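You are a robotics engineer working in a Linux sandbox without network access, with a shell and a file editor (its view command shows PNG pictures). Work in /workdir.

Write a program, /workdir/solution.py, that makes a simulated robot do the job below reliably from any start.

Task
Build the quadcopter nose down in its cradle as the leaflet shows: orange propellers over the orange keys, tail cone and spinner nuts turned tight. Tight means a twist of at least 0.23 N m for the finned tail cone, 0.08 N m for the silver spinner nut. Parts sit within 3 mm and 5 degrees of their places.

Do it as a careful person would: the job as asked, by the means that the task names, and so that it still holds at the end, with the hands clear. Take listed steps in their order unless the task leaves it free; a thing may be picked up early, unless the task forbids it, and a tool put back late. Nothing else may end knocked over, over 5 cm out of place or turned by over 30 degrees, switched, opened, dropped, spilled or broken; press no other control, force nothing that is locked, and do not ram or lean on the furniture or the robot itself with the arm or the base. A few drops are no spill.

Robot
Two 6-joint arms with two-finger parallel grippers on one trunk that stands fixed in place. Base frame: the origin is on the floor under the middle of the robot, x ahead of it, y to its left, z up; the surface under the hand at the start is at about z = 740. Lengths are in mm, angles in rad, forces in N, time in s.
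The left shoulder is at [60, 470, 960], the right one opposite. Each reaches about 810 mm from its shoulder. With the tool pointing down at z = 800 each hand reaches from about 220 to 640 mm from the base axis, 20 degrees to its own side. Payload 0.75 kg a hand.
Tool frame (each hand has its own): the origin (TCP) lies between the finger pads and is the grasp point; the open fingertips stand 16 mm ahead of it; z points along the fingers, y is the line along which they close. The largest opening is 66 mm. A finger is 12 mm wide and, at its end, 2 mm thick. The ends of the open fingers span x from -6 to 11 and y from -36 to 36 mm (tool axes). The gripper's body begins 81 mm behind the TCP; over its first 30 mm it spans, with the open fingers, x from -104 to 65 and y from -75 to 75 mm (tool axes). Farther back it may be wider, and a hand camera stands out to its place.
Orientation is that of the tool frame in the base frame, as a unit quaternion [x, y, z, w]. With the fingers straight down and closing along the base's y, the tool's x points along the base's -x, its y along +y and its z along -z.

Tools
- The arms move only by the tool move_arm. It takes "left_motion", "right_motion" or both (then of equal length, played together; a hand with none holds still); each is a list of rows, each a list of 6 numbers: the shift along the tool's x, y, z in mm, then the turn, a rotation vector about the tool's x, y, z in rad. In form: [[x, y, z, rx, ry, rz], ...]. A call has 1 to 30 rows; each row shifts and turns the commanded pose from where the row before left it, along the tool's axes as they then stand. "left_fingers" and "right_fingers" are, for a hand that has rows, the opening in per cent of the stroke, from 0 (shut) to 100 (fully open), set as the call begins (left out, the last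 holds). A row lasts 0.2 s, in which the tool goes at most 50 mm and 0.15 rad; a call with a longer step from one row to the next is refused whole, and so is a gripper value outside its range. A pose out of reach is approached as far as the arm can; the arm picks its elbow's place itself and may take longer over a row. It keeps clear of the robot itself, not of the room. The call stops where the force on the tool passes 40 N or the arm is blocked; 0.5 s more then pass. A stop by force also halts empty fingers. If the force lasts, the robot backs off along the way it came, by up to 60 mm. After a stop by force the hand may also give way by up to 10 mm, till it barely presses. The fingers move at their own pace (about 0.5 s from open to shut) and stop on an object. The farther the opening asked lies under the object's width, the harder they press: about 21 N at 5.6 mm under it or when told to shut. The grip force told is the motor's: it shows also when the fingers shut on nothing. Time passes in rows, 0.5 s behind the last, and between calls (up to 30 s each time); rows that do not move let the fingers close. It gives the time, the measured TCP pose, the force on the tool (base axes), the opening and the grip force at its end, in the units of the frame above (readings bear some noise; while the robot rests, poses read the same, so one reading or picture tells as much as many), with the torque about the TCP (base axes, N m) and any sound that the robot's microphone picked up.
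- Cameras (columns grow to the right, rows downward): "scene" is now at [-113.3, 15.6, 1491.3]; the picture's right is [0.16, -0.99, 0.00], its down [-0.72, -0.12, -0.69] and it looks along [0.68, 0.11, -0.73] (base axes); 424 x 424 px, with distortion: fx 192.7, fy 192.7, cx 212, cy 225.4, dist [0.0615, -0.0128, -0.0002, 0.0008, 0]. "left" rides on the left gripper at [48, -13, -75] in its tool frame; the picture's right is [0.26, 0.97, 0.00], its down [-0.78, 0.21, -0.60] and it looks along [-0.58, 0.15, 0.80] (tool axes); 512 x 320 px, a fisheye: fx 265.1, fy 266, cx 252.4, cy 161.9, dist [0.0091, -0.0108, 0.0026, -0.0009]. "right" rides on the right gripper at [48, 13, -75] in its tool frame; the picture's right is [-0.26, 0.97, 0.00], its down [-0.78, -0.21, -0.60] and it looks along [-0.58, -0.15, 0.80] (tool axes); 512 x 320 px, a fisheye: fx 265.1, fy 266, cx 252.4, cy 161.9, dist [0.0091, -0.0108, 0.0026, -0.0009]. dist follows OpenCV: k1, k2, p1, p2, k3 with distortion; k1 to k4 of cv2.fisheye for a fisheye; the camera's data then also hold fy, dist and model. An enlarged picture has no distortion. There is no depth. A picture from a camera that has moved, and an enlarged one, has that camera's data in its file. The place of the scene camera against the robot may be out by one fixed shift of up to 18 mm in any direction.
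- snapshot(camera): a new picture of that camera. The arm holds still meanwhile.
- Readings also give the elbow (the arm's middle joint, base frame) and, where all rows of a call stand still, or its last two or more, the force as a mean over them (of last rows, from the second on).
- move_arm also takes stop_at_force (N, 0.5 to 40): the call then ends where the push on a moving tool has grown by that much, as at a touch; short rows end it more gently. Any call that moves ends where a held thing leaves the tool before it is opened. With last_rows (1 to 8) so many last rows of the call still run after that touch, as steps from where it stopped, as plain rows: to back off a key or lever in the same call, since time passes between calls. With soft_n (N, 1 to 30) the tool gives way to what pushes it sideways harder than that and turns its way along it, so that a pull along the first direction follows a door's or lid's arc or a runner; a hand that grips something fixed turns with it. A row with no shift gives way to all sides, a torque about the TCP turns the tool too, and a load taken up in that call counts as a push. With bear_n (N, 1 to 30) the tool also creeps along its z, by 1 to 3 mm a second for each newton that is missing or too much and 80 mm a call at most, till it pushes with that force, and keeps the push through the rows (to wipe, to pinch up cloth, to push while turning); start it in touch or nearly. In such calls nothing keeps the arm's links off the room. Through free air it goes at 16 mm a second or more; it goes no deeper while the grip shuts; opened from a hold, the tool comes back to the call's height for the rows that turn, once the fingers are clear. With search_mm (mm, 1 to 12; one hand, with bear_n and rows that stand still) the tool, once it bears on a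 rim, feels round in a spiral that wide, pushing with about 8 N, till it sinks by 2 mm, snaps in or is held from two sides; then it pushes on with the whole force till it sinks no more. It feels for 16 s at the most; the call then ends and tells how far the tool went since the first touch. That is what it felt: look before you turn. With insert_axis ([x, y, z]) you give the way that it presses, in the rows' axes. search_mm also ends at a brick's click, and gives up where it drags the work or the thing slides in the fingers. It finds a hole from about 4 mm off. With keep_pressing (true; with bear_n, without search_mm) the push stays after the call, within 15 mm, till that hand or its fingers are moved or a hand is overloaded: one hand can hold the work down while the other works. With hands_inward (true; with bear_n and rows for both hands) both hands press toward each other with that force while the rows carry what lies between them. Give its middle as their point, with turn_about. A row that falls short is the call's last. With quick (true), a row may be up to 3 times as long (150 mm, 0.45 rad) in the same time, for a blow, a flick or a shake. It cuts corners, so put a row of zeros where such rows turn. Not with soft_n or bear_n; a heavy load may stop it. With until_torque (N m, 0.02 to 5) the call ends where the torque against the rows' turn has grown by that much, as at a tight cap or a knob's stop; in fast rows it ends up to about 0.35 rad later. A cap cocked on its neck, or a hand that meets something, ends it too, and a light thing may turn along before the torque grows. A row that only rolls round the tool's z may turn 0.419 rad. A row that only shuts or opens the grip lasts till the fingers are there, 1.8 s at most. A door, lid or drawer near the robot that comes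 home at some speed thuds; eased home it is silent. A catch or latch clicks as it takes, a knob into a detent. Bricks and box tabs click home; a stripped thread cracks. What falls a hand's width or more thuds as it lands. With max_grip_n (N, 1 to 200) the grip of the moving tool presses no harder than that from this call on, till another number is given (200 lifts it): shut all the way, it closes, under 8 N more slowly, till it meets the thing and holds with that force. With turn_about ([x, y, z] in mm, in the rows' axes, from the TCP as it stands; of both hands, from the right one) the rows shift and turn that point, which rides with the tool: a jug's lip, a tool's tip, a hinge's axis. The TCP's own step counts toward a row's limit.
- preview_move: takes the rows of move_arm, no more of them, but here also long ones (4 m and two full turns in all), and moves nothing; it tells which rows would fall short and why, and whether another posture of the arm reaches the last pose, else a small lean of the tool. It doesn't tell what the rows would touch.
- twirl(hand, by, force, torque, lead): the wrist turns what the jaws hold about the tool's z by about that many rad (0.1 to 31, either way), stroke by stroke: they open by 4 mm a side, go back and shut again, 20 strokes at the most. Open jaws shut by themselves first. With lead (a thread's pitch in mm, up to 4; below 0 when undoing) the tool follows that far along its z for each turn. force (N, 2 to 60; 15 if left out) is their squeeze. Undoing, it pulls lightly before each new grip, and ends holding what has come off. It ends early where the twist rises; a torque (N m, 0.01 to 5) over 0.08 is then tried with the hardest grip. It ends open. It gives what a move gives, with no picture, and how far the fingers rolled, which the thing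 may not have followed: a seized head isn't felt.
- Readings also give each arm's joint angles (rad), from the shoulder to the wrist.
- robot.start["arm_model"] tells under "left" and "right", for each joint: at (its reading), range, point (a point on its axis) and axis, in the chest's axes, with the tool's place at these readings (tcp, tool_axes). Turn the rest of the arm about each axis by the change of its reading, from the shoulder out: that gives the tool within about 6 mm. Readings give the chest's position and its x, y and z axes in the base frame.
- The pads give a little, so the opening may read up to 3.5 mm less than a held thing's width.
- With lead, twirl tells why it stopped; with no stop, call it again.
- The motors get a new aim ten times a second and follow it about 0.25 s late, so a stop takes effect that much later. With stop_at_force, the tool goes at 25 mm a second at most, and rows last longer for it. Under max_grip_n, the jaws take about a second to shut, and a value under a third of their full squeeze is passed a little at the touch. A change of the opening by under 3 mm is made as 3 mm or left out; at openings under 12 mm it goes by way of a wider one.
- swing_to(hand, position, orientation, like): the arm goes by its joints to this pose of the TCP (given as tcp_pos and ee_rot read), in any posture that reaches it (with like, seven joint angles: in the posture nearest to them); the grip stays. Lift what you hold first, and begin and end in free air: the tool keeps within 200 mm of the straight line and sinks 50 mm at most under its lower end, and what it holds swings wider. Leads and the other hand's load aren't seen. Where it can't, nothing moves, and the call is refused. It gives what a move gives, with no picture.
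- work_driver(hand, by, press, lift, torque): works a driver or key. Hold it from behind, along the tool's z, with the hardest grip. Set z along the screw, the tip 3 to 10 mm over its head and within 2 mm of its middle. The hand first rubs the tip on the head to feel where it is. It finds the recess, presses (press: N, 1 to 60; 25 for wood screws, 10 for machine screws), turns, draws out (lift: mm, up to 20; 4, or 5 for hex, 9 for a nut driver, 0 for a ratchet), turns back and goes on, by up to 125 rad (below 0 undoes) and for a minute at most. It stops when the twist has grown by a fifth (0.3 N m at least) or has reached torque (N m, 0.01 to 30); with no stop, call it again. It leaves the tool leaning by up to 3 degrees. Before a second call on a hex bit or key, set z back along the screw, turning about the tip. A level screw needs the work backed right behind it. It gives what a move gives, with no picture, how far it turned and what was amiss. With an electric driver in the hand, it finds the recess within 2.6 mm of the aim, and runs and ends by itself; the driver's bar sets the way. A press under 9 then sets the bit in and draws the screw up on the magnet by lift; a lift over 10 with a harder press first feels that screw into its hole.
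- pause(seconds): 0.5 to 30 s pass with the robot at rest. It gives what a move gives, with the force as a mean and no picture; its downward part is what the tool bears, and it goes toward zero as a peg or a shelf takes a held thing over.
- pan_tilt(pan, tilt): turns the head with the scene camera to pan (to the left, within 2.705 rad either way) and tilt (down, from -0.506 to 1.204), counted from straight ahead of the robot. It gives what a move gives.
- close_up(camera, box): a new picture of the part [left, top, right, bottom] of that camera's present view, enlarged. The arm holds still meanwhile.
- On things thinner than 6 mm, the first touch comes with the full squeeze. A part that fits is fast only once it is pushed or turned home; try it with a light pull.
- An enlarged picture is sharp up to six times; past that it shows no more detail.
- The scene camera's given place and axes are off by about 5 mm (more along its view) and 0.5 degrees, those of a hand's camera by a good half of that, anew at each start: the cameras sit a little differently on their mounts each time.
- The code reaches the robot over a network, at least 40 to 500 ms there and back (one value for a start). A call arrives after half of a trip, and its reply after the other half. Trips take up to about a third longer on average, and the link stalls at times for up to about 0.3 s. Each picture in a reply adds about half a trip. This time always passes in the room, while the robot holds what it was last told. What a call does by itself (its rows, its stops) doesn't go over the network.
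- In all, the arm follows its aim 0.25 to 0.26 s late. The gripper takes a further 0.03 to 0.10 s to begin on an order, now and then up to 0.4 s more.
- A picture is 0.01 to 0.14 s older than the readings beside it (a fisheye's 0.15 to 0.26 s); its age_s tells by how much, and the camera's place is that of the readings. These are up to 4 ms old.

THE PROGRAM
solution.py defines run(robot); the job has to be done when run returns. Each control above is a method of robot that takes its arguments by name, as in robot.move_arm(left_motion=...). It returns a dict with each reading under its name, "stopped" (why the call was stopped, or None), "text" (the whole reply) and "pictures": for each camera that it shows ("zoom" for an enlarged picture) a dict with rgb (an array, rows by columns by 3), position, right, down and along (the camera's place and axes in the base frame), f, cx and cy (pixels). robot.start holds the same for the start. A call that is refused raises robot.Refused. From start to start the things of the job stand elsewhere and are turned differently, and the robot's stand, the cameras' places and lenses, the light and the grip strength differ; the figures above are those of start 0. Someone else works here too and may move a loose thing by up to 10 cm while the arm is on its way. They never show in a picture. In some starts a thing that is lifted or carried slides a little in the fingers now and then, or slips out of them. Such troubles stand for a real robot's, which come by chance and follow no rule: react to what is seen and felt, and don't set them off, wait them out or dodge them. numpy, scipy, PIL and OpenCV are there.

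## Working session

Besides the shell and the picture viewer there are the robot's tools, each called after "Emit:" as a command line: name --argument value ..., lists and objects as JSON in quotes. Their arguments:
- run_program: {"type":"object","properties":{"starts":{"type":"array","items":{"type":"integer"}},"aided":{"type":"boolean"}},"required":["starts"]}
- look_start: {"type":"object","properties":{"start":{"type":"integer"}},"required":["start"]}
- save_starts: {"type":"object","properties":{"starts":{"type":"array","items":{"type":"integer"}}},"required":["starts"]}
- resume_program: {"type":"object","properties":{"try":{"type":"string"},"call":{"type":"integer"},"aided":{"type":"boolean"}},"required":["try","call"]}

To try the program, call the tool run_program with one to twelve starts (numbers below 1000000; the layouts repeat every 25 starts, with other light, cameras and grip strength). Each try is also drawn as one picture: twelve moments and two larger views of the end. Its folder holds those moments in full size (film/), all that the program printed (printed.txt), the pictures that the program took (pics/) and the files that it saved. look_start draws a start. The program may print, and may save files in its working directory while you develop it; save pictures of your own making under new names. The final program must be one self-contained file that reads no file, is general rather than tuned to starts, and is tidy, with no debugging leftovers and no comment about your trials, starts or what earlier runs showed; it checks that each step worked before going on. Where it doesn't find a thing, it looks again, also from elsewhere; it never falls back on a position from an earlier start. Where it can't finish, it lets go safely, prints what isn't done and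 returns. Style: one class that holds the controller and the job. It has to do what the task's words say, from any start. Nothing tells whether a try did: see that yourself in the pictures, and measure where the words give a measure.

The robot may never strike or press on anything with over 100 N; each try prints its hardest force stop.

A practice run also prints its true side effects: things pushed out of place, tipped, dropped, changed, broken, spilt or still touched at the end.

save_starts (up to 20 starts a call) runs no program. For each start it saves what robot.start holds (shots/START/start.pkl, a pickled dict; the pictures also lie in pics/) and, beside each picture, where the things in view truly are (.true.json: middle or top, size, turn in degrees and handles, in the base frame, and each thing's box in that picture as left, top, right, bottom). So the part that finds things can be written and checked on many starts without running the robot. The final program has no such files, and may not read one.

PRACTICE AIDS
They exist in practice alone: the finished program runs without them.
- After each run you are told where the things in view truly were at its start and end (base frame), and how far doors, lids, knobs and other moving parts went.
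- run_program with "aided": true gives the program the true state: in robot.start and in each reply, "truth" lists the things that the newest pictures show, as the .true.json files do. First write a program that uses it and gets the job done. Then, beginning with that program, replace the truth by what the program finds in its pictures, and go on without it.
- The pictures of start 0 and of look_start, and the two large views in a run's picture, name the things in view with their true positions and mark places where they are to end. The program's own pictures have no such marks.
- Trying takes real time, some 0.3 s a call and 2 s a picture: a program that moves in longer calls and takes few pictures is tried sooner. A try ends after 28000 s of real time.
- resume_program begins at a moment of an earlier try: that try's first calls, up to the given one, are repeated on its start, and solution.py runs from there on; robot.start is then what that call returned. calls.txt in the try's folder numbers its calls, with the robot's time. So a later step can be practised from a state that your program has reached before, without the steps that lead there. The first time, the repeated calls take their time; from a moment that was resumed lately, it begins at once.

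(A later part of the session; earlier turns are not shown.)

```bash
cd /workdir; cat src/j_build.py; cat src/g_move.py
```

```text
    # ---- putting parts in place

    def base(self, seat):
        """The thing that bears the seat, or None while that is still to be fitted."""
        return seat.on.part if seat.on else self.cradle

    def seat_pose(self, seat, height=0.0):
        base = self.base(seat)
        return (self.where(base) if base else self.seat_pose(seat.on)) @ seat.pose @ shift(0, 0, height)

    def ideal_pose(self, seat):
        """Where the seat would be if no part had any play."""
        return (self.ideal_pose(seat.on) if seat.on else self.where(self.cradle)) @ seat.pose

    def standing(self, thing, seat):
        """How far the part's leading point is beside and above its place in the seat, and by how much the part leans."""
        D, lead = inv(self.seat_pose(seat)) @ self.where(thing), KINDS[thing.kind].lead
        offset = apply(D, lead) - lead
        return SimpleNamespace(aside=offset[:2], off=np.hypot(*offset[:2]), height=offset[2], lean=np.arccos(min(D[2, 2], 1)))

    def tell(self, tag, thing, seat, arm=None):  # DEV
        D, s = inv(self.seat_pose(seat)) @ self.where(thing), self.standing(thing, seat)  # DEV
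        self.say(tag, thing.kind, np.r_[s.aside, s.height], 'rot', 57.3 * rlog(D[:3, :3] @ rz(-np.round(np.arctan2(D[1, 0], D[0, 0]) / (np.pi / 2)) * np.pi / 2)), *([self.last[arm.hand + '_ft_force'], arm.opening] if arm else []))  # DEV

    def tool_for(self, arm, seat, height):
        return self.seat_pose(seat, height) @ inv(arm.held.pose)

    def best_spin(self, arm, seat):
        """What it costs to fit the part as the hand holds it, and which way round; a thread needs room for a first turn."""
        part = KINDS[seat.kind]
        spins = pose(rz(np.arange(part.spins) * 2 * np.pi / part.spins))
        costs = self.hold_costs(arm, self.seat_pose(seat, part.drop) @ spins @ inv(arm.held.pose), round(arm.grip_width),
                                part.stroke - part.drop + part.hover, self.obstacles(but=[arm.held]), 1)
        best = (costs + sum(np.minimum(np.roll(costs, k), 6) / (k + 2) for k in range(1, 4 * bool(part.pitch)))).argmin()
        return costs[best], spins[best]

    def glance(self, thing, base, slack=None):
        """Looks at both from where the cameras are. Tells whether any of them found the first."""
        return any([self.look(camera, thing, base, slack=slack) for camera in (*(arm.camera for arm in self.arms), self.scene)])

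    def shaken(self, thing):
        """A part of the craft, and those that bear it, may have moved within their play."""
        while thing is not None:
            self.loosen(thing, KINDS[thing.kind].play)
            thing = thing.parent

    def line_up(self, arm, seat):
        """Brings the held part above its seat, and the other hand's camera to watch."""
        thing, part, base = arm.held, KINDS[seat.kind], self.base(seat)
        self.reach(arm, self.tool_for(arm, seat, part.stroke + part.hover))
        seen = self.check_hold(arm)
        self.shaken(base)
        self.glance(base, thing)
        arm.way = [inverse(arm.hand, self.tool_for(arm, seat, height) @ shift(0, 0, -back))
                   for height in (part.stroke, part.drop - 8) for back in (0, 45)]
        if not (self.inspect(thing, [self.other(arm)], base, 0.3, part.lead, self.slip(arm)) or seen):
            raise Setback(f"the {thing.kind} is not seen in the hand")
        if not thing.oriented:
            raise Setback(f"the {thing.kind} is not seen to be the right way round")
        self.tell('lined', thing, seat, arm)  # DEV

    def land(self, arm, seat, aside):
        """Comes down to just above the seat's mouth, anew till the part stops in line with it, but for `aside`."""
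        thing, part = arm.held, KINDS[seat.kind]
        for attempt in range(4):
            self.slide(arm, self.tool_for(arm, seat, part.stroke + 12), 5)
            if attempt == 0:
                self.glance(thing, self.base(seat))
            self.slide(arm, self.seat_pose(seat) @ shift(*aside, part.stroke + 5) @ inv(thing.pose), 2.5)
            self.tell('   land', thing, seat, arm)  # DEV
            if np.linalg.norm(self.standing(thing, seat).aside - aside) < 0.6 + 0.1 * attempt:
                break

    def sink(self, arm, seat, height):
        """Lowers the held part towards a height above its seat, and looks where both are then, for they give way."""
        lead = KINDS[seat.kind].lead
        self.lower(arm, apply(arm.held.pose, lead), apply(self.seat_pose(seat, height), lead)[2])
        self.check_grip(arm)
        self.shaken(self.base(seat))
        seen = self.glance(arm.held, self.base(seat), self.slip(arm))
        self.tell('sunk', arm.held, seat, arm)  # DEV
        return seen

    def enter(self, arm, seat):
        """Pecks at the seat's mouth till the part is seen to be in it."""
        thing, part = arm.held, KINDS[seat.kind]
        way_in = min(part.stroke - part.drop, 5)
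        for attempt in range(10):
            self.land(arm, seat, self.rng.normal(size=2) * min(0.2 * attempt, 0.7))
            seen = self.sink(arm, seat, part.stroke - min(way_in + 2.5, 6))
            stand = self.standing(thing, seat)
            if seen and stand.height < part.stroke - way_in / 2 and stand.off < 2.5:
                return
            self.nudge(arm, 18 * Z, 4)
            self.shaken(self.base(seat))
            self.glance(thing, self.base(seat), self.slip(arm))
        raise Setback(f"the {thing.kind} does not go in")

    def push_in(self, arm, seat):
        """Takes a part that has entered as deep as the hand can go. Where it sticks, it is eased and lined up anew;
        once it is well in, it may also be left to slide."""
        thing, part = arm.held, KINDS[seat.kind]
        heights = np.linspace(part.drop if part.pitch else 0, part.drop, 9)
        costs = self.hold_costs(arm, np.array([self.tool_for(arm, seat, height) for height in heights]),
                                round(arm.grip_width), 0, self.obstacles(but=[thing]), 0)
        goal = heights[(np.minimum(costs, 20 - heights / 4) + heights / 8).argmin()]
        for tried in range(4):
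            if self.standing(thing, seat).height > goal + 0.7:
                self.sink(arm, seat, goal - 1)
            height = self.standing(thing, seat).height
            if height < max(goal + 3, part.drop + 1 + tried * (part.stroke - part.drop) / 5):
                return
            self.slide(arm, self.tool_for(arm, seat, min(height + 2, part.stroke - 2)), 2.5, free=False)
        raise Setback(f"the {thing.kind} jams")

    def take_seat(self, thing, seat):
        """From now on the part counts as one of the craft; it may have slid down as far as it goes."""
        part, stand = KINDS[seat.kind], self.standing(thing, seat)
        fall = np.clip(stand.height - part.drop * bool(part.pitch), 0, part.stroke)
        heading = gap(self.seat_pose(seat), self.where(thing))[5] * (part.spins > 4)
        self.reset(thing, self.base(seat), seat.pose @ pose(rz(heading), (0, 0, stand.height - fall)),
                   spread((0.3, 0.3, 0.7), (1, 1, 1 + 9 * (part.spins > 4))))
        seat.part, seat.turned, seat.slack, thing.fitted = thing, -heading, spread((0.5, 0.5, 2 + fall / 2), 2), True

    def unseat(self, seat, seen=True):
        """The seat's part counts as a loose one again."""
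        thing, seat.part, seat.done = seat.part, None, False
        thing.fitted = False
        if seen:
            self.attach(thing, None)
        else:
            self.forget(thing)

    def fit(self, thing, seat):
        arm = self.fetch(thing, seat)
        self.line_up(arm, seat)
        self.enter(arm, seat)
        self.push_in(arm, seat)
        if KINDS[seat.kind].pitch:
            self.first_turn(arm, seat)
        self.let_go(arm)
        self.take_seat(thing, seat)
        self.back_off(arm)
        arm.way = []

    def gauge(self, seat, within=0.5):
        """Measures how the part stands in its seat. One that is not in it counts as loose again, unless its thread holds it."""
        thing, part, base, held = seat.part, KINDS[seat.kind], self.base(seat), seat.turned > 2 * np.pi
        self.shaken(thing)
        self.loosen(thing, spread((0.2, 0.2, 1.5), 1))
        for slack, rise in [(seat.slack, 0)] * 2 if held else ((seat.slack, 0), (spread(7, 15), 0), (spread(7, 15), part.stroke)):
            thing.pose = thing.pose @ shift(0, 0, rise)
            if found := self.inspect(thing, self.arms, base, within, part.top, slack, dip=0.8 if thing.kind == "pack" else 0.35):
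                break
            thing.pose = thing.pose @ shift(0, 0, -rise)
        stand = self.standing(thing, seat)
        self.tell(f'gauge {found}', thing, seat)  # DEV
        if found is None and not held:
            raise Setback(f"the {thing.kind} cannot be seen in its seat")
        if not held and (not found or stand.off > 3 or stand.height > part.stroke):
            self.unseat(seat, found)
            raise Setback(f"the {thing.kind} is not in its seat")
        return stand

    def press(self, seat):
        """Pushes the part home with the shut fingertips, if a hand gets at it."""
        thing, top = seat.part, np.array(KINDS[seat.kind].top)
        tools, above = self.seat_pose(seat) @ pokes(top), self.standing(thing, seat).height
        obstacles = self.obstacles(but=[thing], ghosts=[(thing.shape, self.seat_pose(seat, -2))])
        costs = np.array([self.hold_costs(arm, tools, -SPARE, above + 20, obstacles, 1) for arm in self.arms])
        if np.isinf(costs.min()):
            return
        side, i = np.unravel_index((costs + self.rng.uniform(0, 0.5, costs.shape)).argmin(), costs.shape)
        arm, spot = self.arms[side], apply(self.seat_pose(seat), top)
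        self.set_fingers(arm, 0)
        self.reach(arm, shift(0, 0, above + 20) @ tools[i])
        self.slide(arm, shift(0, 0, above + 5) @ tools[i], 4)
        self.lower(arm, apply(inv(tools[i]), spot), spot[2] - 3, 9)
        self.slide(arm, shift(0, 0, above + 20) @ tools[i])
        self.take_seat(thing, seat)

    def secure(self, seat):
        """Sees to it that the part is home. One that stays well out of its seat is to be taken out and fitted anew."""
        for tried in range(5):
            stand = self.gauge(seat)
            if stand.height < min(1.2 + 0.3 * tried, 2.4) and stand.lean < 0.07:
                return
            if tried < 4 and (tried or stand.height > 2):
                self.press(seat)
        if stand.height > 4 and np.isfinite(self.pick_costs(seat.part).min()):
            self.unseat(seat)
        raise Setback(f"the {seat.kind} does not go home")
    # ---- moving

    def call(self, name, **arguments):
        reply = getattr(self.robot, name)(**arguments)
        self.take_readings(reply)
        return reply

    def aims(self, arm, q):
        """The joint angles that the robot has to be told for these true ones, but for friction."""
        read = q - self.error_slopes(arm, q) @ arm.errors
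        return read - SAG * weight_torques(arm.hand, read)

    def anchor(self, arm, lost=False):
        """Makes the commanded pose a known one, where the arm stands."""
        q = self.aims(arm, self.joints(arm))
        T = forward(arm.hand, q)
        try:
            self.call("swing_to", hand=arm.hand, position=T[:3, 3].tolist(),
                      orientation=Rotation.from_matrix(T[:3, :3]).as_quat().tolist(), like=np.insert(q, 2, 0).tolist())
        except self.robot.Refused:
            T = T if lost else arm.command
        arm.command = T

    def send(self, arm, aims, opening=None, **options):
        """Takes the commanded pose through these poses, one to a row."""
        rows = []
        for T in aims:
            for left in range(int(stride(gap(arm.command, T)) / 46) + 1, 0, -1):
                rows.append(gap(arm.command, T) / left)
                arm.command = arm.command @ step(rows[-1])
        if opening is not None:
            options[arm.hand + "_fingers"] = float(np.clip(100 * opening / STROKE, 0, 100))
        for first in range(0, len(rows), 30):
            motion = {arm.hand + "_motion": np.round(rows[first:first + 30], 9).tolist()}
            reply = self.call("move_arm", **motion, **options)
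            if reply["stopped"]:
                self.anchor(arm, lost=True)
                raise Setback(f"the {arm.hand} arm was stopped: {reply['stopped']}")
        return reply

    def follow(self, arm, path, opening=None, free=True, **options):
        """Moves through true joint angles, one to a row, and aims beyond them by the joints' sag and friction.

        In free air it learns how far each joint's aim has to lead, either way, from the miss that shows at the tool."""
        path = np.array(path)
        ways = np.clip(np.diff(path, axis=0, prepend=[self.joints(arm)]) / 0.0006, -1, 1)
        shares = np.stack([1 - ways, 1 + ways], 1) / 2
        aims = self.aims(arm, path) + (shares * arm.leads).sum(1)
        reply = self.send(arm, forward(arm.hand, aims), opening, **options)
        J = jacobian(arm.hand, path[-1], self.where(arm)[:3, 3]) * np.repeat((1, 200), 3)[:, None]
        miss = np.linalg.solve(J.T @ J + 40 ** 2 * np.eye(6), J.T @ J @ (path[-1] - self.joints(arm)))
        if free and np.abs(miss).max() > 0.02:
            self.anchor(arm)
            arm.leads -= arm.leads.mean(0) / 2
        elif free and aims[-1, 2] > STRETCHED:
            arm.leads += miss * (0.1 + 0.25 * shares[-1] * np.abs(ways[-1]))
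            half = np.clip((arm.leads[1] - arm.leads[0]) / 2, 0.5 * FRICTION, 1.6 * FRICTION)
            arm.leads = np.clip(0.97 * arm.leads.mean(0), -0.012, 0.012) + [-half, half]
        return reply

    def nudge(self, arm, by, rows=2):
        """Shifts the aim by a vector of the base frame; rows that do not turn keep the tool best on its line."""
        self.send(arm, [pose(p=by * k / rows) @ arm.command for k in range(1, rows + 1)])

    def set_fingers(self, arm, opening, **options):
        return self.call("move_arm", **{arm.hand + "_motion": [[0] * 6],
                                        arm.hand + "_fingers": float(np.clip(100 * opening / STROKE, 0, 100))}, **options)

    def strain(self, arm, q, give=0.0):
        """A cost for postures near the joints' limits; beyond them by more than `give` it is infinite."""
        read = q - arm.errors[:6]
        spare = np.minimum(read - LOWEST, HIGHEST - read)
        cost = np.clip(1 - spare / 0.3, 0, 1) ** 2 @ (1, 1, 2.5, 1, 1, 1) + np.abs(q) @ (0, 0, 0, 0.15, 0, 0.08)
        return np.where(spare.min(-1) > -give, cost, np.inf)

    def obstacles(self, arm=None, but=(), ghosts=()):
        """The skins of the things, but for some, and of the ghosts; for an arm also the other arm's and its way's, and not its load's."""
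        bodies = [(thing.shape, self.where(thing)) for thing in self.things if thing not in [*but, arm and arm.held]]
        for q in (None, *self.other(arm).way) if arm else ():
            bodies += self.bodies(self.other(arm), q)
        return gather([*bodies, *ghosts, (shape_of(stand_model), np.eye(4))])

    def margin(self, arm):
        """The clearance for free moves, which is wider while the arm's errors are little known."""
        J = self.slopes(arm)[:3]
        return 14 + 2.5 * np.sqrt(np.linalg.eigvalsh(J @ self.P @ J.T)[-1])

    def clearance(self, arm, q, obstacles, enough, opening, load=None, floor=TABLE):
        """How far the gripper, the forearm and the load (shape, pose in the hand) stay from table and obstacles."""
        T, points, axes = chain(arm.hand, q)
        forearm = pose(np.stack([axes[:, 1], np.cross(SIDE[arm.hand] * axes[:, 3], axes[:, 1]),
                                 SIDE[arm.hand] * axes[:, 3]], 2), points[:, 2])
        bodies = [(fingers_shape(round(max(opening, 0))), T), (shape_of(palm_model, SIDE[arm.hand]), T),
                  (shape_of(link_model, 290, 38), forearm)] + ([(load[0], T @ load[1])] if load else [])
        bracket = apply(inv(forearm) @ T, (-88, 0, -135))
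        out = np.where((bracket[:, 2] < 290) & (np.hypot(bracket[:, 0], bracket[:, 1]) < 80), -1.0, enough)
        for shape, poses in bodies:
            out = np.minimum(out, (poses[:, 2, :3] @ shape.corners.T).min(1) + poses[:, 2, 3] - floor)
        for shape, poses in bodies:
            out[out > 0] = np.minimum(out[out > 0], room(shape, poses[out > 0], obstacles, enough))
        return out

    def apart(self, arm, q, postures, first=0):
        """Whether the robot, which goes by the angles that it is told, takes the arm to be clear of the other one's
        bodies, from the `first` on, in all those postures."""
        other = self.other(arm)
        bodies = [body for each in postures for body in self.bodies(other, self.aims(other, each))[first:]]
        return self.clearance(arm, self.aims(arm, q), gather(bodies), 22, STROKE, floor=0) >= 22

    @staticmethod
    def load(arm):
        return arm.held and (arm.held.shape, arm.held.pose)

    def route(self, arm, goal, opening, care):
        """A clear path of joint angles to the goal, by a road map whose roads are checked as they are needed."""
        obstacles, margin = self.obstacles(arm), care * self.margin(arm)
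        clear = functools.partial(self.clearance, arm, obstacles=obstacles, enough=margin, opening=opening,
                                  load=self.load(arm))
        ends = np.array([self.joints(arm), goal])
        end_poses, end_room = forward(arm.hand, ends), clear(ends)

        def snag(a, b):
            q = np.linspace(a, b, 4 + int(np.abs(b - a) @ (600, 600, 450, 200, 200, 110) / 14))
            away = cdist(forward(arm.hand, q)[:, :3, 3], end_poses[:, :3, 3])
            needed = np.minimum(margin, (np.minimum(end_room, margin) - 1.5 + 0.08 * away).min(1))
            for first in (2, 0, 1, 3):
                if (lack := needed[first::4] - clear(q[first::4])).max() > 0:
                    return q[first::4][lack.argmax()]
            return None

        if np.isinf(self.strain(arm, goal, GIVE)):
            return None
        if snag(*ends) is None:
            return ends
        raised = [shift(0, 0, up) @ T @ shift(0, 0, -back) for T in end_poses
                  for up, back in itertools.product((0, 40, 90, 160, 240), (0, 50, 110))]
        raised += [shift(*aside, up) @ T for T in end_poses for up, far in ((0, 45), (10, 100), (170, 100))
                   for aside in circle(far, 0, 8)[:, :2]]
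        drawn_in = [q - (outward, back, -back / 2, 0, 0, 0) for q in ends
                    for outward, back in itertools.product((0.25, 0.6), (0, 0.35, 0.7))]
        between = ends[0] + self.rng.uniform(0, 1, (90, 1)) * (ends[1] - ends[0])
        stops = np.vstack([inverse(arm.hand, np.array(raised)), drawn_in,
                           between + self.rng.normal(size=(90, 6)) * 0.3 - (0.1, 0.3, 0.2, 0, 0, 0)])
        stops = stops[np.isfinite(self.strain(arm, stops))]
        stops = np.vstack([ends, stops[clear(stops) >= min(margin, end_room.min() + 5)]])
        scale, checked = np.array([3, 3, 2, 1, 1, 0.7]), set()
        spans = cdist(stops * scale, stops * scale) + 1e-6
        lengths = spans ** 1.1 + 0.25
        for _ in range(round(100 / care)):
            before, way = dijkstra(lengths, indices=1, return_predecessors=True)[1], [0]
            while way[-1] > 1 or len(way) == 1:
                way.append(before[way[-1]])
            if way[-1] < 0:
                return None
            for a, b in zip(way, way[1:]):
                if (a, b) not in checked and (q := snag(stops[a], stops[b])) is not None:
                    squares = np.square((stops - q) * scale).sum(1)[:, None]
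                    along = (squares - squares.T + spans ** 2) / (2 * spans)
                    passing = squares - along ** 2 + (along - along.clip(0, spans)) ** 2
                    lengths += 0.5 * np.exp(-passing / 0.15) * (lengths > 0)      # roads that pass near by are suspect
                    lengths[a, b] = lengths[b, a] = 0
                    break
                checked.add((a, b))
            else:
                return stops[way]
        return None

    def travel(self, arm, goal, opening=None, care=1.0):
        """Goes to a posture through free air, gently at the ends and corners. Tells whether there was a way."""
        corners = self.route(arm, goal, max(arm.opening, opening or 0), care)
        if corners is None:
            return False
        path = []
        for a, b in zip(corners, corners[1:]):
            poses = forward(arm.hand, np.linspace(a, b, 9))
            length = max(sum(stride(gap(A, B)) for A, B in zip(poses, poses[1:])), 230 * np.abs(b - a).max())
            path.extend(a + (b - a) * eased(length / 38)[:, None])
        self.follow(arm, path, opening)
        return True

    def slide(self, arm, T, speed=8.0, **options):
        """Takes the tool straight to a pose, by so many mm a row."""
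        start = self.where(arm)
        v = gap(start, T)
        shares = np.linspace(0, 1, 2 + int(stride(v) / speed))[1:]
        path = inverse(arm.hand, np.array([start @ step(v * share) for share in shares]) @ inv(arm.pose))
        if np.linalg.norm(v[3:]) > 0.45 or np.isinf(self.strain(arm, path, GIVE + 0.03)).any():
            raise Setback(f"the {arm.hand} arm does not reach")
        return self.follow(arm, path, **options)

    def settle(self, arm, T, point, within):
        """Corrects the tool's pose till a point that rides with it stands, seen from above, where T puts it.

        Shoulder and elbow move in jerks, so small corrections are left to the other joints."""
        for left in range(3, -1, -1):
            q, now = self.joints(arm), self.where(arm)
            miss = np.r_[apply(T, point) - apply(now, point), rlog(T[:3, :3] @ now[:3, :3].T)]
            if np.hypot(*miss[:2]) < within and abs(miss[2]) < 1.2 + within and np.linalg.norm(miss[3:]) < 0.015 + 0.007 * within:
                return True
            weights = 1 / np.array([0.1, 0.1, 0.6, 0.008, 0.008, 0.008])
            J, best = jacobian(arm.hand, q, apply(now, point)) * weights[:, None], np.inf
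            for moving in ([0, 3, 4, 5], [0, 1, 3, 4, 5], [0, 2, 3, 4, 5], [0, 1, 2, 3, 4, 5]):
                turn = np.linalg.solve(J[:, moving].T @ J[:, moving] + 1e4 * np.eye(len(moving)), J[:, moving].T @ (miss * weights))
                cost = np.sum((J[:, moving] @ turn - miss * weights) ** 2) + 2.5 * len(moving)
                if cost < best:
                    best, change = cost, np.eye(6)[:, moving] @ turn
            if left:
                self.follow(arm, [q + change])
        return False

    def park(self, arm):
        rest = inverse(arm.hand, aim((270, -430 * SIDE[arm.hand], 1120), (0.25, 0, -1), -X))
        if np.abs(self.joints(arm) - rest).max() > 0.15 and not any(self.travel(arm, rest, care=care) for care in CARES):
            raise Setback(f"the {arm.hand} arm finds no way to its rest")
```

```bash
cd /workdir; cat src/h_plan.py; cat dev/core.py; cat solution.py; cat src/_head.py; cat dev/t48.py; cat dev/ed.py
```

```text
    # ---- planning grasps

    @staticmethod
    def pivoting(kind, grasps, poses):
        """A cost for the torque about the closing line that the part's weight has at these poses of it."""
        lever = np.cross(grasps[..., :3, 1], KINDS[kind].weight - apply(grasps, (PAD_X, 0, 10)))
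        return np.abs((lever * poses[..., 2, :3]).sum(-1)) / 25

    def hold_costs(self, arm, tools, widths, rise, obstacles, fine=5):
        """What it costs to close or open the fingers at these poses, to back off from them and to rise by `rise`.

        The `fine` is added where room or reach barely suffice."""
        heights = np.linspace(rise, 0, int(np.ceil(rise / 20)), endpoint=False)
        stations = inverse(arm.hand, np.array([*(tools @ shift(0, 0, -back) for back in (0, 20, 45)),
                                               *(shift(0, 0, height) @ tools for height in heights)]))
        strains, widths = self.strain(arm, stations, GIVE), np.broadcast_to(widths, len(tools))
        barely = np.isinf(self.strain(arm, stations)).any(0)
        cost = 0.6 * strains[0] + 0.4 * strains.max(0) + np.interp(tools[:, 2, 2], (-1, 0, 1), (0, 0.6, 3.5))
        cost[np.abs(stations - stations[0]).max((0, 2)) > 1.2] = np.inf
        for width, (q, needed) in itertools.product(np.unique(widths), zip(stations, (0.5, 3, 6, *(0.5 + heights / 15).clip(0, 4)))):
            i = np.flatnonzero(np.isfinite(cost) & (widths == width))
            if len(i):
                spare = self.clearance(arm, q[i], obstacles, 7, min(width + SPARE, STROKE))
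                cost[i] += np.where(spare > needed / 2 - 1, 1.5 * (1 - spare / 7) ** 2, np.inf)
                barely[i] |= spare < needed
        return cost + fine * barely

    def options(self, thing, poses, obstacles, rise=LIFT, fine=5):
        """The costs (arms, poses, turns, grasps of a sector) of holding the part at each of the poses."""
        grasps, poses = grasps_of(thing.kind), poses[:, None, None]
        tools = poses @ grasps.poses
        widths = np.broadcast_to(grasps.widths, tools.shape[:3]).ravel()
        costs = [self.hold_costs(arm, tools.reshape(-1, 4, 4), widths, rise, obstacles, fine) for arm in self.arms]
        return np.reshape(costs, (2, *tools.shape[:3])) + self.pivoting(thing.kind, grasps.poses, poses)

    def pick_costs(self, thing, obstacles=None, fine=5):
        """The costs (arms, turns, grasps of a sector) of picking the part up."""
        obstacles = self.obstacles(but=[thing]) if obstacles is None else obstacles
        return self.options(thing, self.where(thing)[None], obstacles, fine=fine)[:, 0] + grasps_of(thing.kind).costs

    def seat_costs(self, thing, seat):
        """The costs (arms, grasps of a sector) of fitting the part."""
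        part, costs = KINDS[thing.kind], grasps_of(thing.kind).costs
        poses = self.seat_pose(seat, part.drop) @ pose(rz(np.arange(part.spins // len(part.turns)) * 2 * np.pi / part.spins))
        holds = self.options(thing, poses, self.obstacles(but=[thing]), part.stroke - part.drop + part.hover)
        return np.where(costs < LOOSE, holds.min((1, 2)) + costs, np.inf)

    def free_places(self, thing, count, obstacles):
        """Poses in which the part would rest on the table or the tray, apart from all else and mostly between the arms,
        and their costs."""
        spots = self.ground(np.c_[self.rng.uniform(245, 600, 2000), self.rng.normal(0, 220, 2000)])
        part, reach = KINDS[thing.kind], thing.shape.radius
        around = np.vstack([obstacles[:, 0], self.obstacles(but=[thing])[:, 0]])
        around = around[around[:, 2] > TABLE + TRAY[2] + 3]
        level = np.all([self.ground(spots + aside)[:, 2] == spots[:, 2] for aside in circle(reach + 6, 0, 8)], axis=0)
        apart = cdist(spots[:, :2], around[:, :2]).min(1)
        spots = spots[level & (apart > reach + 22) & self.on_table(spots, reach + 30)][:count]
        rests, i = np.array([resting(thing.kind, down) for down in part.rests]), self.rng.choice(len(part.stable), len(spots))
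        return pose(rz(self.rng.uniform(0, 2 * np.pi, len(spots))), spots) @ rests[i], np.take(part.stable, i)

    def relay(self, thing, final, obstacles):
        """Places to put the part down in between, what the rest of the way costs from each, and what it costs from
        each grasp of each arm, given the `final` costs of these."""
        grasps = grasps_of(thing.kind)
        places, extra = self.free_places(thing, np.clip(25000 // grasps.poses[..., 0, 0].size, 40, 150), obstacles)
        holds = self.options(thing, places, obstacles).min(2)
        costs = np.minimum(final[::-1].min(1, keepdims=True) + 7, 25)
        for _ in range(2):
            onward = (holds + (np.minimum(final, costs) + grasps.costs)[:, None]).min((0, 2), initial=np.inf) + 2 + extra
            costs = (holds + onward[:, None]).min(1, initial=np.inf)
        return SimpleNamespace(places=places, onward=onward, costs=costs)

    def best_place(self, arm, relay):
        """The cost and the pose of the best of the relay's places for the part, as the hand holds it."""
        thing, turns = arm.held, KINDS[arm.held.kind].turns
        poses = (relay.places[:, None] @ turns).reshape(-1, 4, 4)
        costs = (self.hold_costs(arm, poses @ inv(thing.pose), round(arm.grip_width), LIFT, self.obstacles(but=[thing]), 1)
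                 + np.repeat(relay.onward, len(turns)))
        return (costs.min(), poses[costs.argmin()]) if len(poses) else (np.inf, None)

    def exchange(self, giver, thing, first, width, costs):
        """The best handover from the grasp `first` to a grasp of the other hand, given those grasps' costs.

        Gives its cost, the giver's posture, and the new grasp's turn and number."""
        taker, grasps, best = self.other(giver), grasps_of(thing.kind), SimpleNamespace(cost=np.inf)
        turns, numbers = np.indices(grasps.poses.shape[:2]).reshape(2, -1)
        cost = (costs[numbers] + grasps.costs[numbers] + 1.5 * (1 + grasps.poses[turns, numbers, :3, 2] @ first[:3, 2])
                + self.rng.uniform(0, 0.4 * self.setbacks, len(numbers)))
        i = np.argsort(cost + self.rng.uniform(0, 0.7, len(cost)))[:min(np.isfinite(cost).sum(), 300)]
        hand = gather([(shape, first @ shift(0, 0, -back)) for back in (0, 25)
                       for shape in (fingers_shape(round(width)), fingers_shape(round(min(width + SPARE, STROKE))),
                                     shape_of(palm_model, SIDE[giver.hand]))])
        for back, w in itertools.product((0, 25), np.unique(grasps.widths)):
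            j = i[(grasps.widths[numbers[i]] == w) & np.isfinite(cost[i])]
            poses = grasps.poses[turns[j], numbers[j]] @ shift(0, 0, -back)
            spare = np.min([room(fingers_shape(round(opening)), poses, hand, 12) for opening in (w, min(w + SPARE, STROKE))]
                           + [room(shape_of(palm_model, SIDE[taker.hand]), poses, hand, 22) - 10], axis=0)
            cost[j] += np.where(spare > 4.5, (1 - spare / 12) ** 2, np.inf)
        i = i[np.argsort(cost[i])[:min(np.isfinite(cost[i]).sum(), 30)]]
        if not len(i):
            return best
        around, spots = self.obstacles(but=[thing]), self.rng.uniform((280, -170, 900), (480, 170, 1130), (5000, 3))
        spots = spots[cdist(spots, around[around[:, 0, 2] > 800, 0]).min(1) > 90 + thing.shape.radius][:2500]
        places = pose(Rotation.random(len(spots), self.rng).as_matrix(), spots) @ pose(p=-thing.shape.middle)

        def costs_at(arm, grasp):
            q = inverse(arm.hand, np.array([places @ grasp, places @ grasp @ shift(0, 0, -70)]))
            return q.swapaxes(0, 1), np.where(np.abs(q[0] - q[1]).max(-1) < 0.9,
                                              self.strain(arm, q).max(0) + self.pivoting(thing.kind, grasp, places), np.inf)

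        q1, cost1 = costs_at(giver, first)
        places, q1, cost1 = (a[np.isfinite(cost1)] for a in (places, q1, cost1 + 0.002 * (spots[:, 2] - 1000)))
        q2, cost2 = map(np.array, zip(*(costs_at(taker, grasps.poses[turns[k], numbers[k]]) for k in i)))
        total = cost[i, None] + cost1 + cost2
        k, p = np.unravel_index(np.argsort(total, axis=None)[:min(np.isfinite(total).sum(), 200)], total.shape)
        clear = np.min([self.clearance(arm, q[:, backed], around, 30, STROKE) for backed in (0, 1)
                        for arm, q in ((giver, q1[p]), (taker, q2[k, p]))], axis=0)
        for k, p in zip(k[clear >= 30][:15], p[clear >= 30]):
            if all(self.clearance(arm, q, gather(self.bodies(self.other(arm), others[0])[2:]), 20, STROKE).min() >= 20
                   and self.apart(arm, q, others[:1], 2).all()
                   for arm, q, others in ((taker, q2[k, p], q1[p]), (giver, q1[p], q2[k, p]))):
                return SimpleNamespace(cost=total[k, p], posture=q1[p, 0], turn=turns[i[k]], number=numbers[i[k]])
        return best

import glob as _g, os as _o
def _build():
    return ''.join(open(f).read()+('' if f.split('/')[-1][0] in 'efghijkl' else '\n\n') for f in ['/workdir/src/_head.py']+sorted(_g.glob('/workdir/src/[a-z]_*.py')))
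_s=_build()
if not _o.path.exists('/workdir/dev/built.py') or open('/workdir/dev/built.py').read()!=_s:
    open(f'/workdir/dev/built.{_o.getpid()}','w').write(_s); _o.replace(f'/workdir/dev/built.{_o.getpid()}','/workdir/dev/built.py')
exec(compile(_s,'/workdir/dev/built.py','exec'),globals())
import sys; sys.path.insert(0,'/workdir/dev')
from harness import *
@guarded
def run(robot,box):
    b=Dev(robot); box.append(b); b.in_row=5; b.most=14; b.limit=4200; b.build()
import contextlib
import functools
import itertools
from types import SimpleNamespace

import cv2
import numpy as np
from scipy.sparse.csgraph import dijkstra
from scipy.spatial import ConvexHull
from scipy.spatial.distance import cdist
from scipy.spatial.transform import Rotation

COLOURS = (None, "dark", "black", "cream", "steel", "orange", "white", "green", "blue", "gold", "tray")
from harness import *
def setup(path):
  b=Dev.resume(None,path); b.setbacks=0
  for a in b.arms: a.held=None
  far=max([s for s in b.seats if s.kind=='nut'],key=lambda s:b.seat_pose(s)[0,3])
  for seat in b.seats:
    if seat.part is None and (seat.kind!='nut' or seat is far):
        th=[t for t in b.named(seat.kind) if not t.fitted][0]
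        b.reset(th,b.base(seat),seat.pose,spread(.1,.1)); seat.part=th; th.fitted=True; seat.turned=0
  return b,far
def show(b,seat,tag):
  arc=b.best_arc(seat); h=np.linspace(arc.end,arc.start,7); arm=arc.arm
  P=b.seat_pose(seat,1)@arc.track(h); q=inverse(arm.hand,P); near=[]
  for t in b.things:
    if t.fitted and t is not seat.part and t.parent is not b.base(seat) and t is not b.base(seat):
        c=b.clearance(arm,q,gather([(t.shape,b.where(t))]),15,NUT_OPENING)
        if c.min()<9: near.append(f'{t.kind[:6]} {c.min():.1f}')
  print(tag,arm.hand,arc.hold,f'end {np.degrees(arc.end):.0f} arc {np.degrees(arc.start-arc.end):.0f} worth {arc.worth:.2f} elbow {(q[:,2]-arm.errors[2]).min():.2f} q1 {q[:,1].max():.2f} q4 {q[:,4].min():.2f}',near,flush=True)
def head(b,t,deg):
  T=b.where(t); t.pose=t.pose@pose(rz(np.radians(deg)-np.arctan2(T[1,0],T[0,0])))
if __name__=='__main__':
 for path in sys.argv[1:]:
  b,far=setup(path); print(path,b.seat_pose(far)[:3,3]); show(b,far,'as is')
  cone=b.named('cone')[0]; props=[t for t in b.things if 'propeller' in t.kind]
  allt=b.things; b.things=[t for t in allt if t not in props]; show(b,far,'no props')
  for d in range(0,90,15): head(b,cone,d); show(b,far,f'no props, cone {d}')
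  b.things=[t for t in allt if t is not cone]
  for d in range(0,180,30):
    for p in props: head(b,p,d)
    show(b,far,f'no cone, props {d}')
def sub(f,a,b,n=1):
    f=f if '/' in f or f.endswith('.py') else [g for g in __import__('glob').glob('/workdir/src/*.py') if g.split('/')[-1].startswith(f)][0]
    s=open(f).read(); assert s.count(a)>=1,(f,a); assert n==0 or s.count(a)==1,('many',f,a); open(f,'w').write(s.replace(a,b))
```

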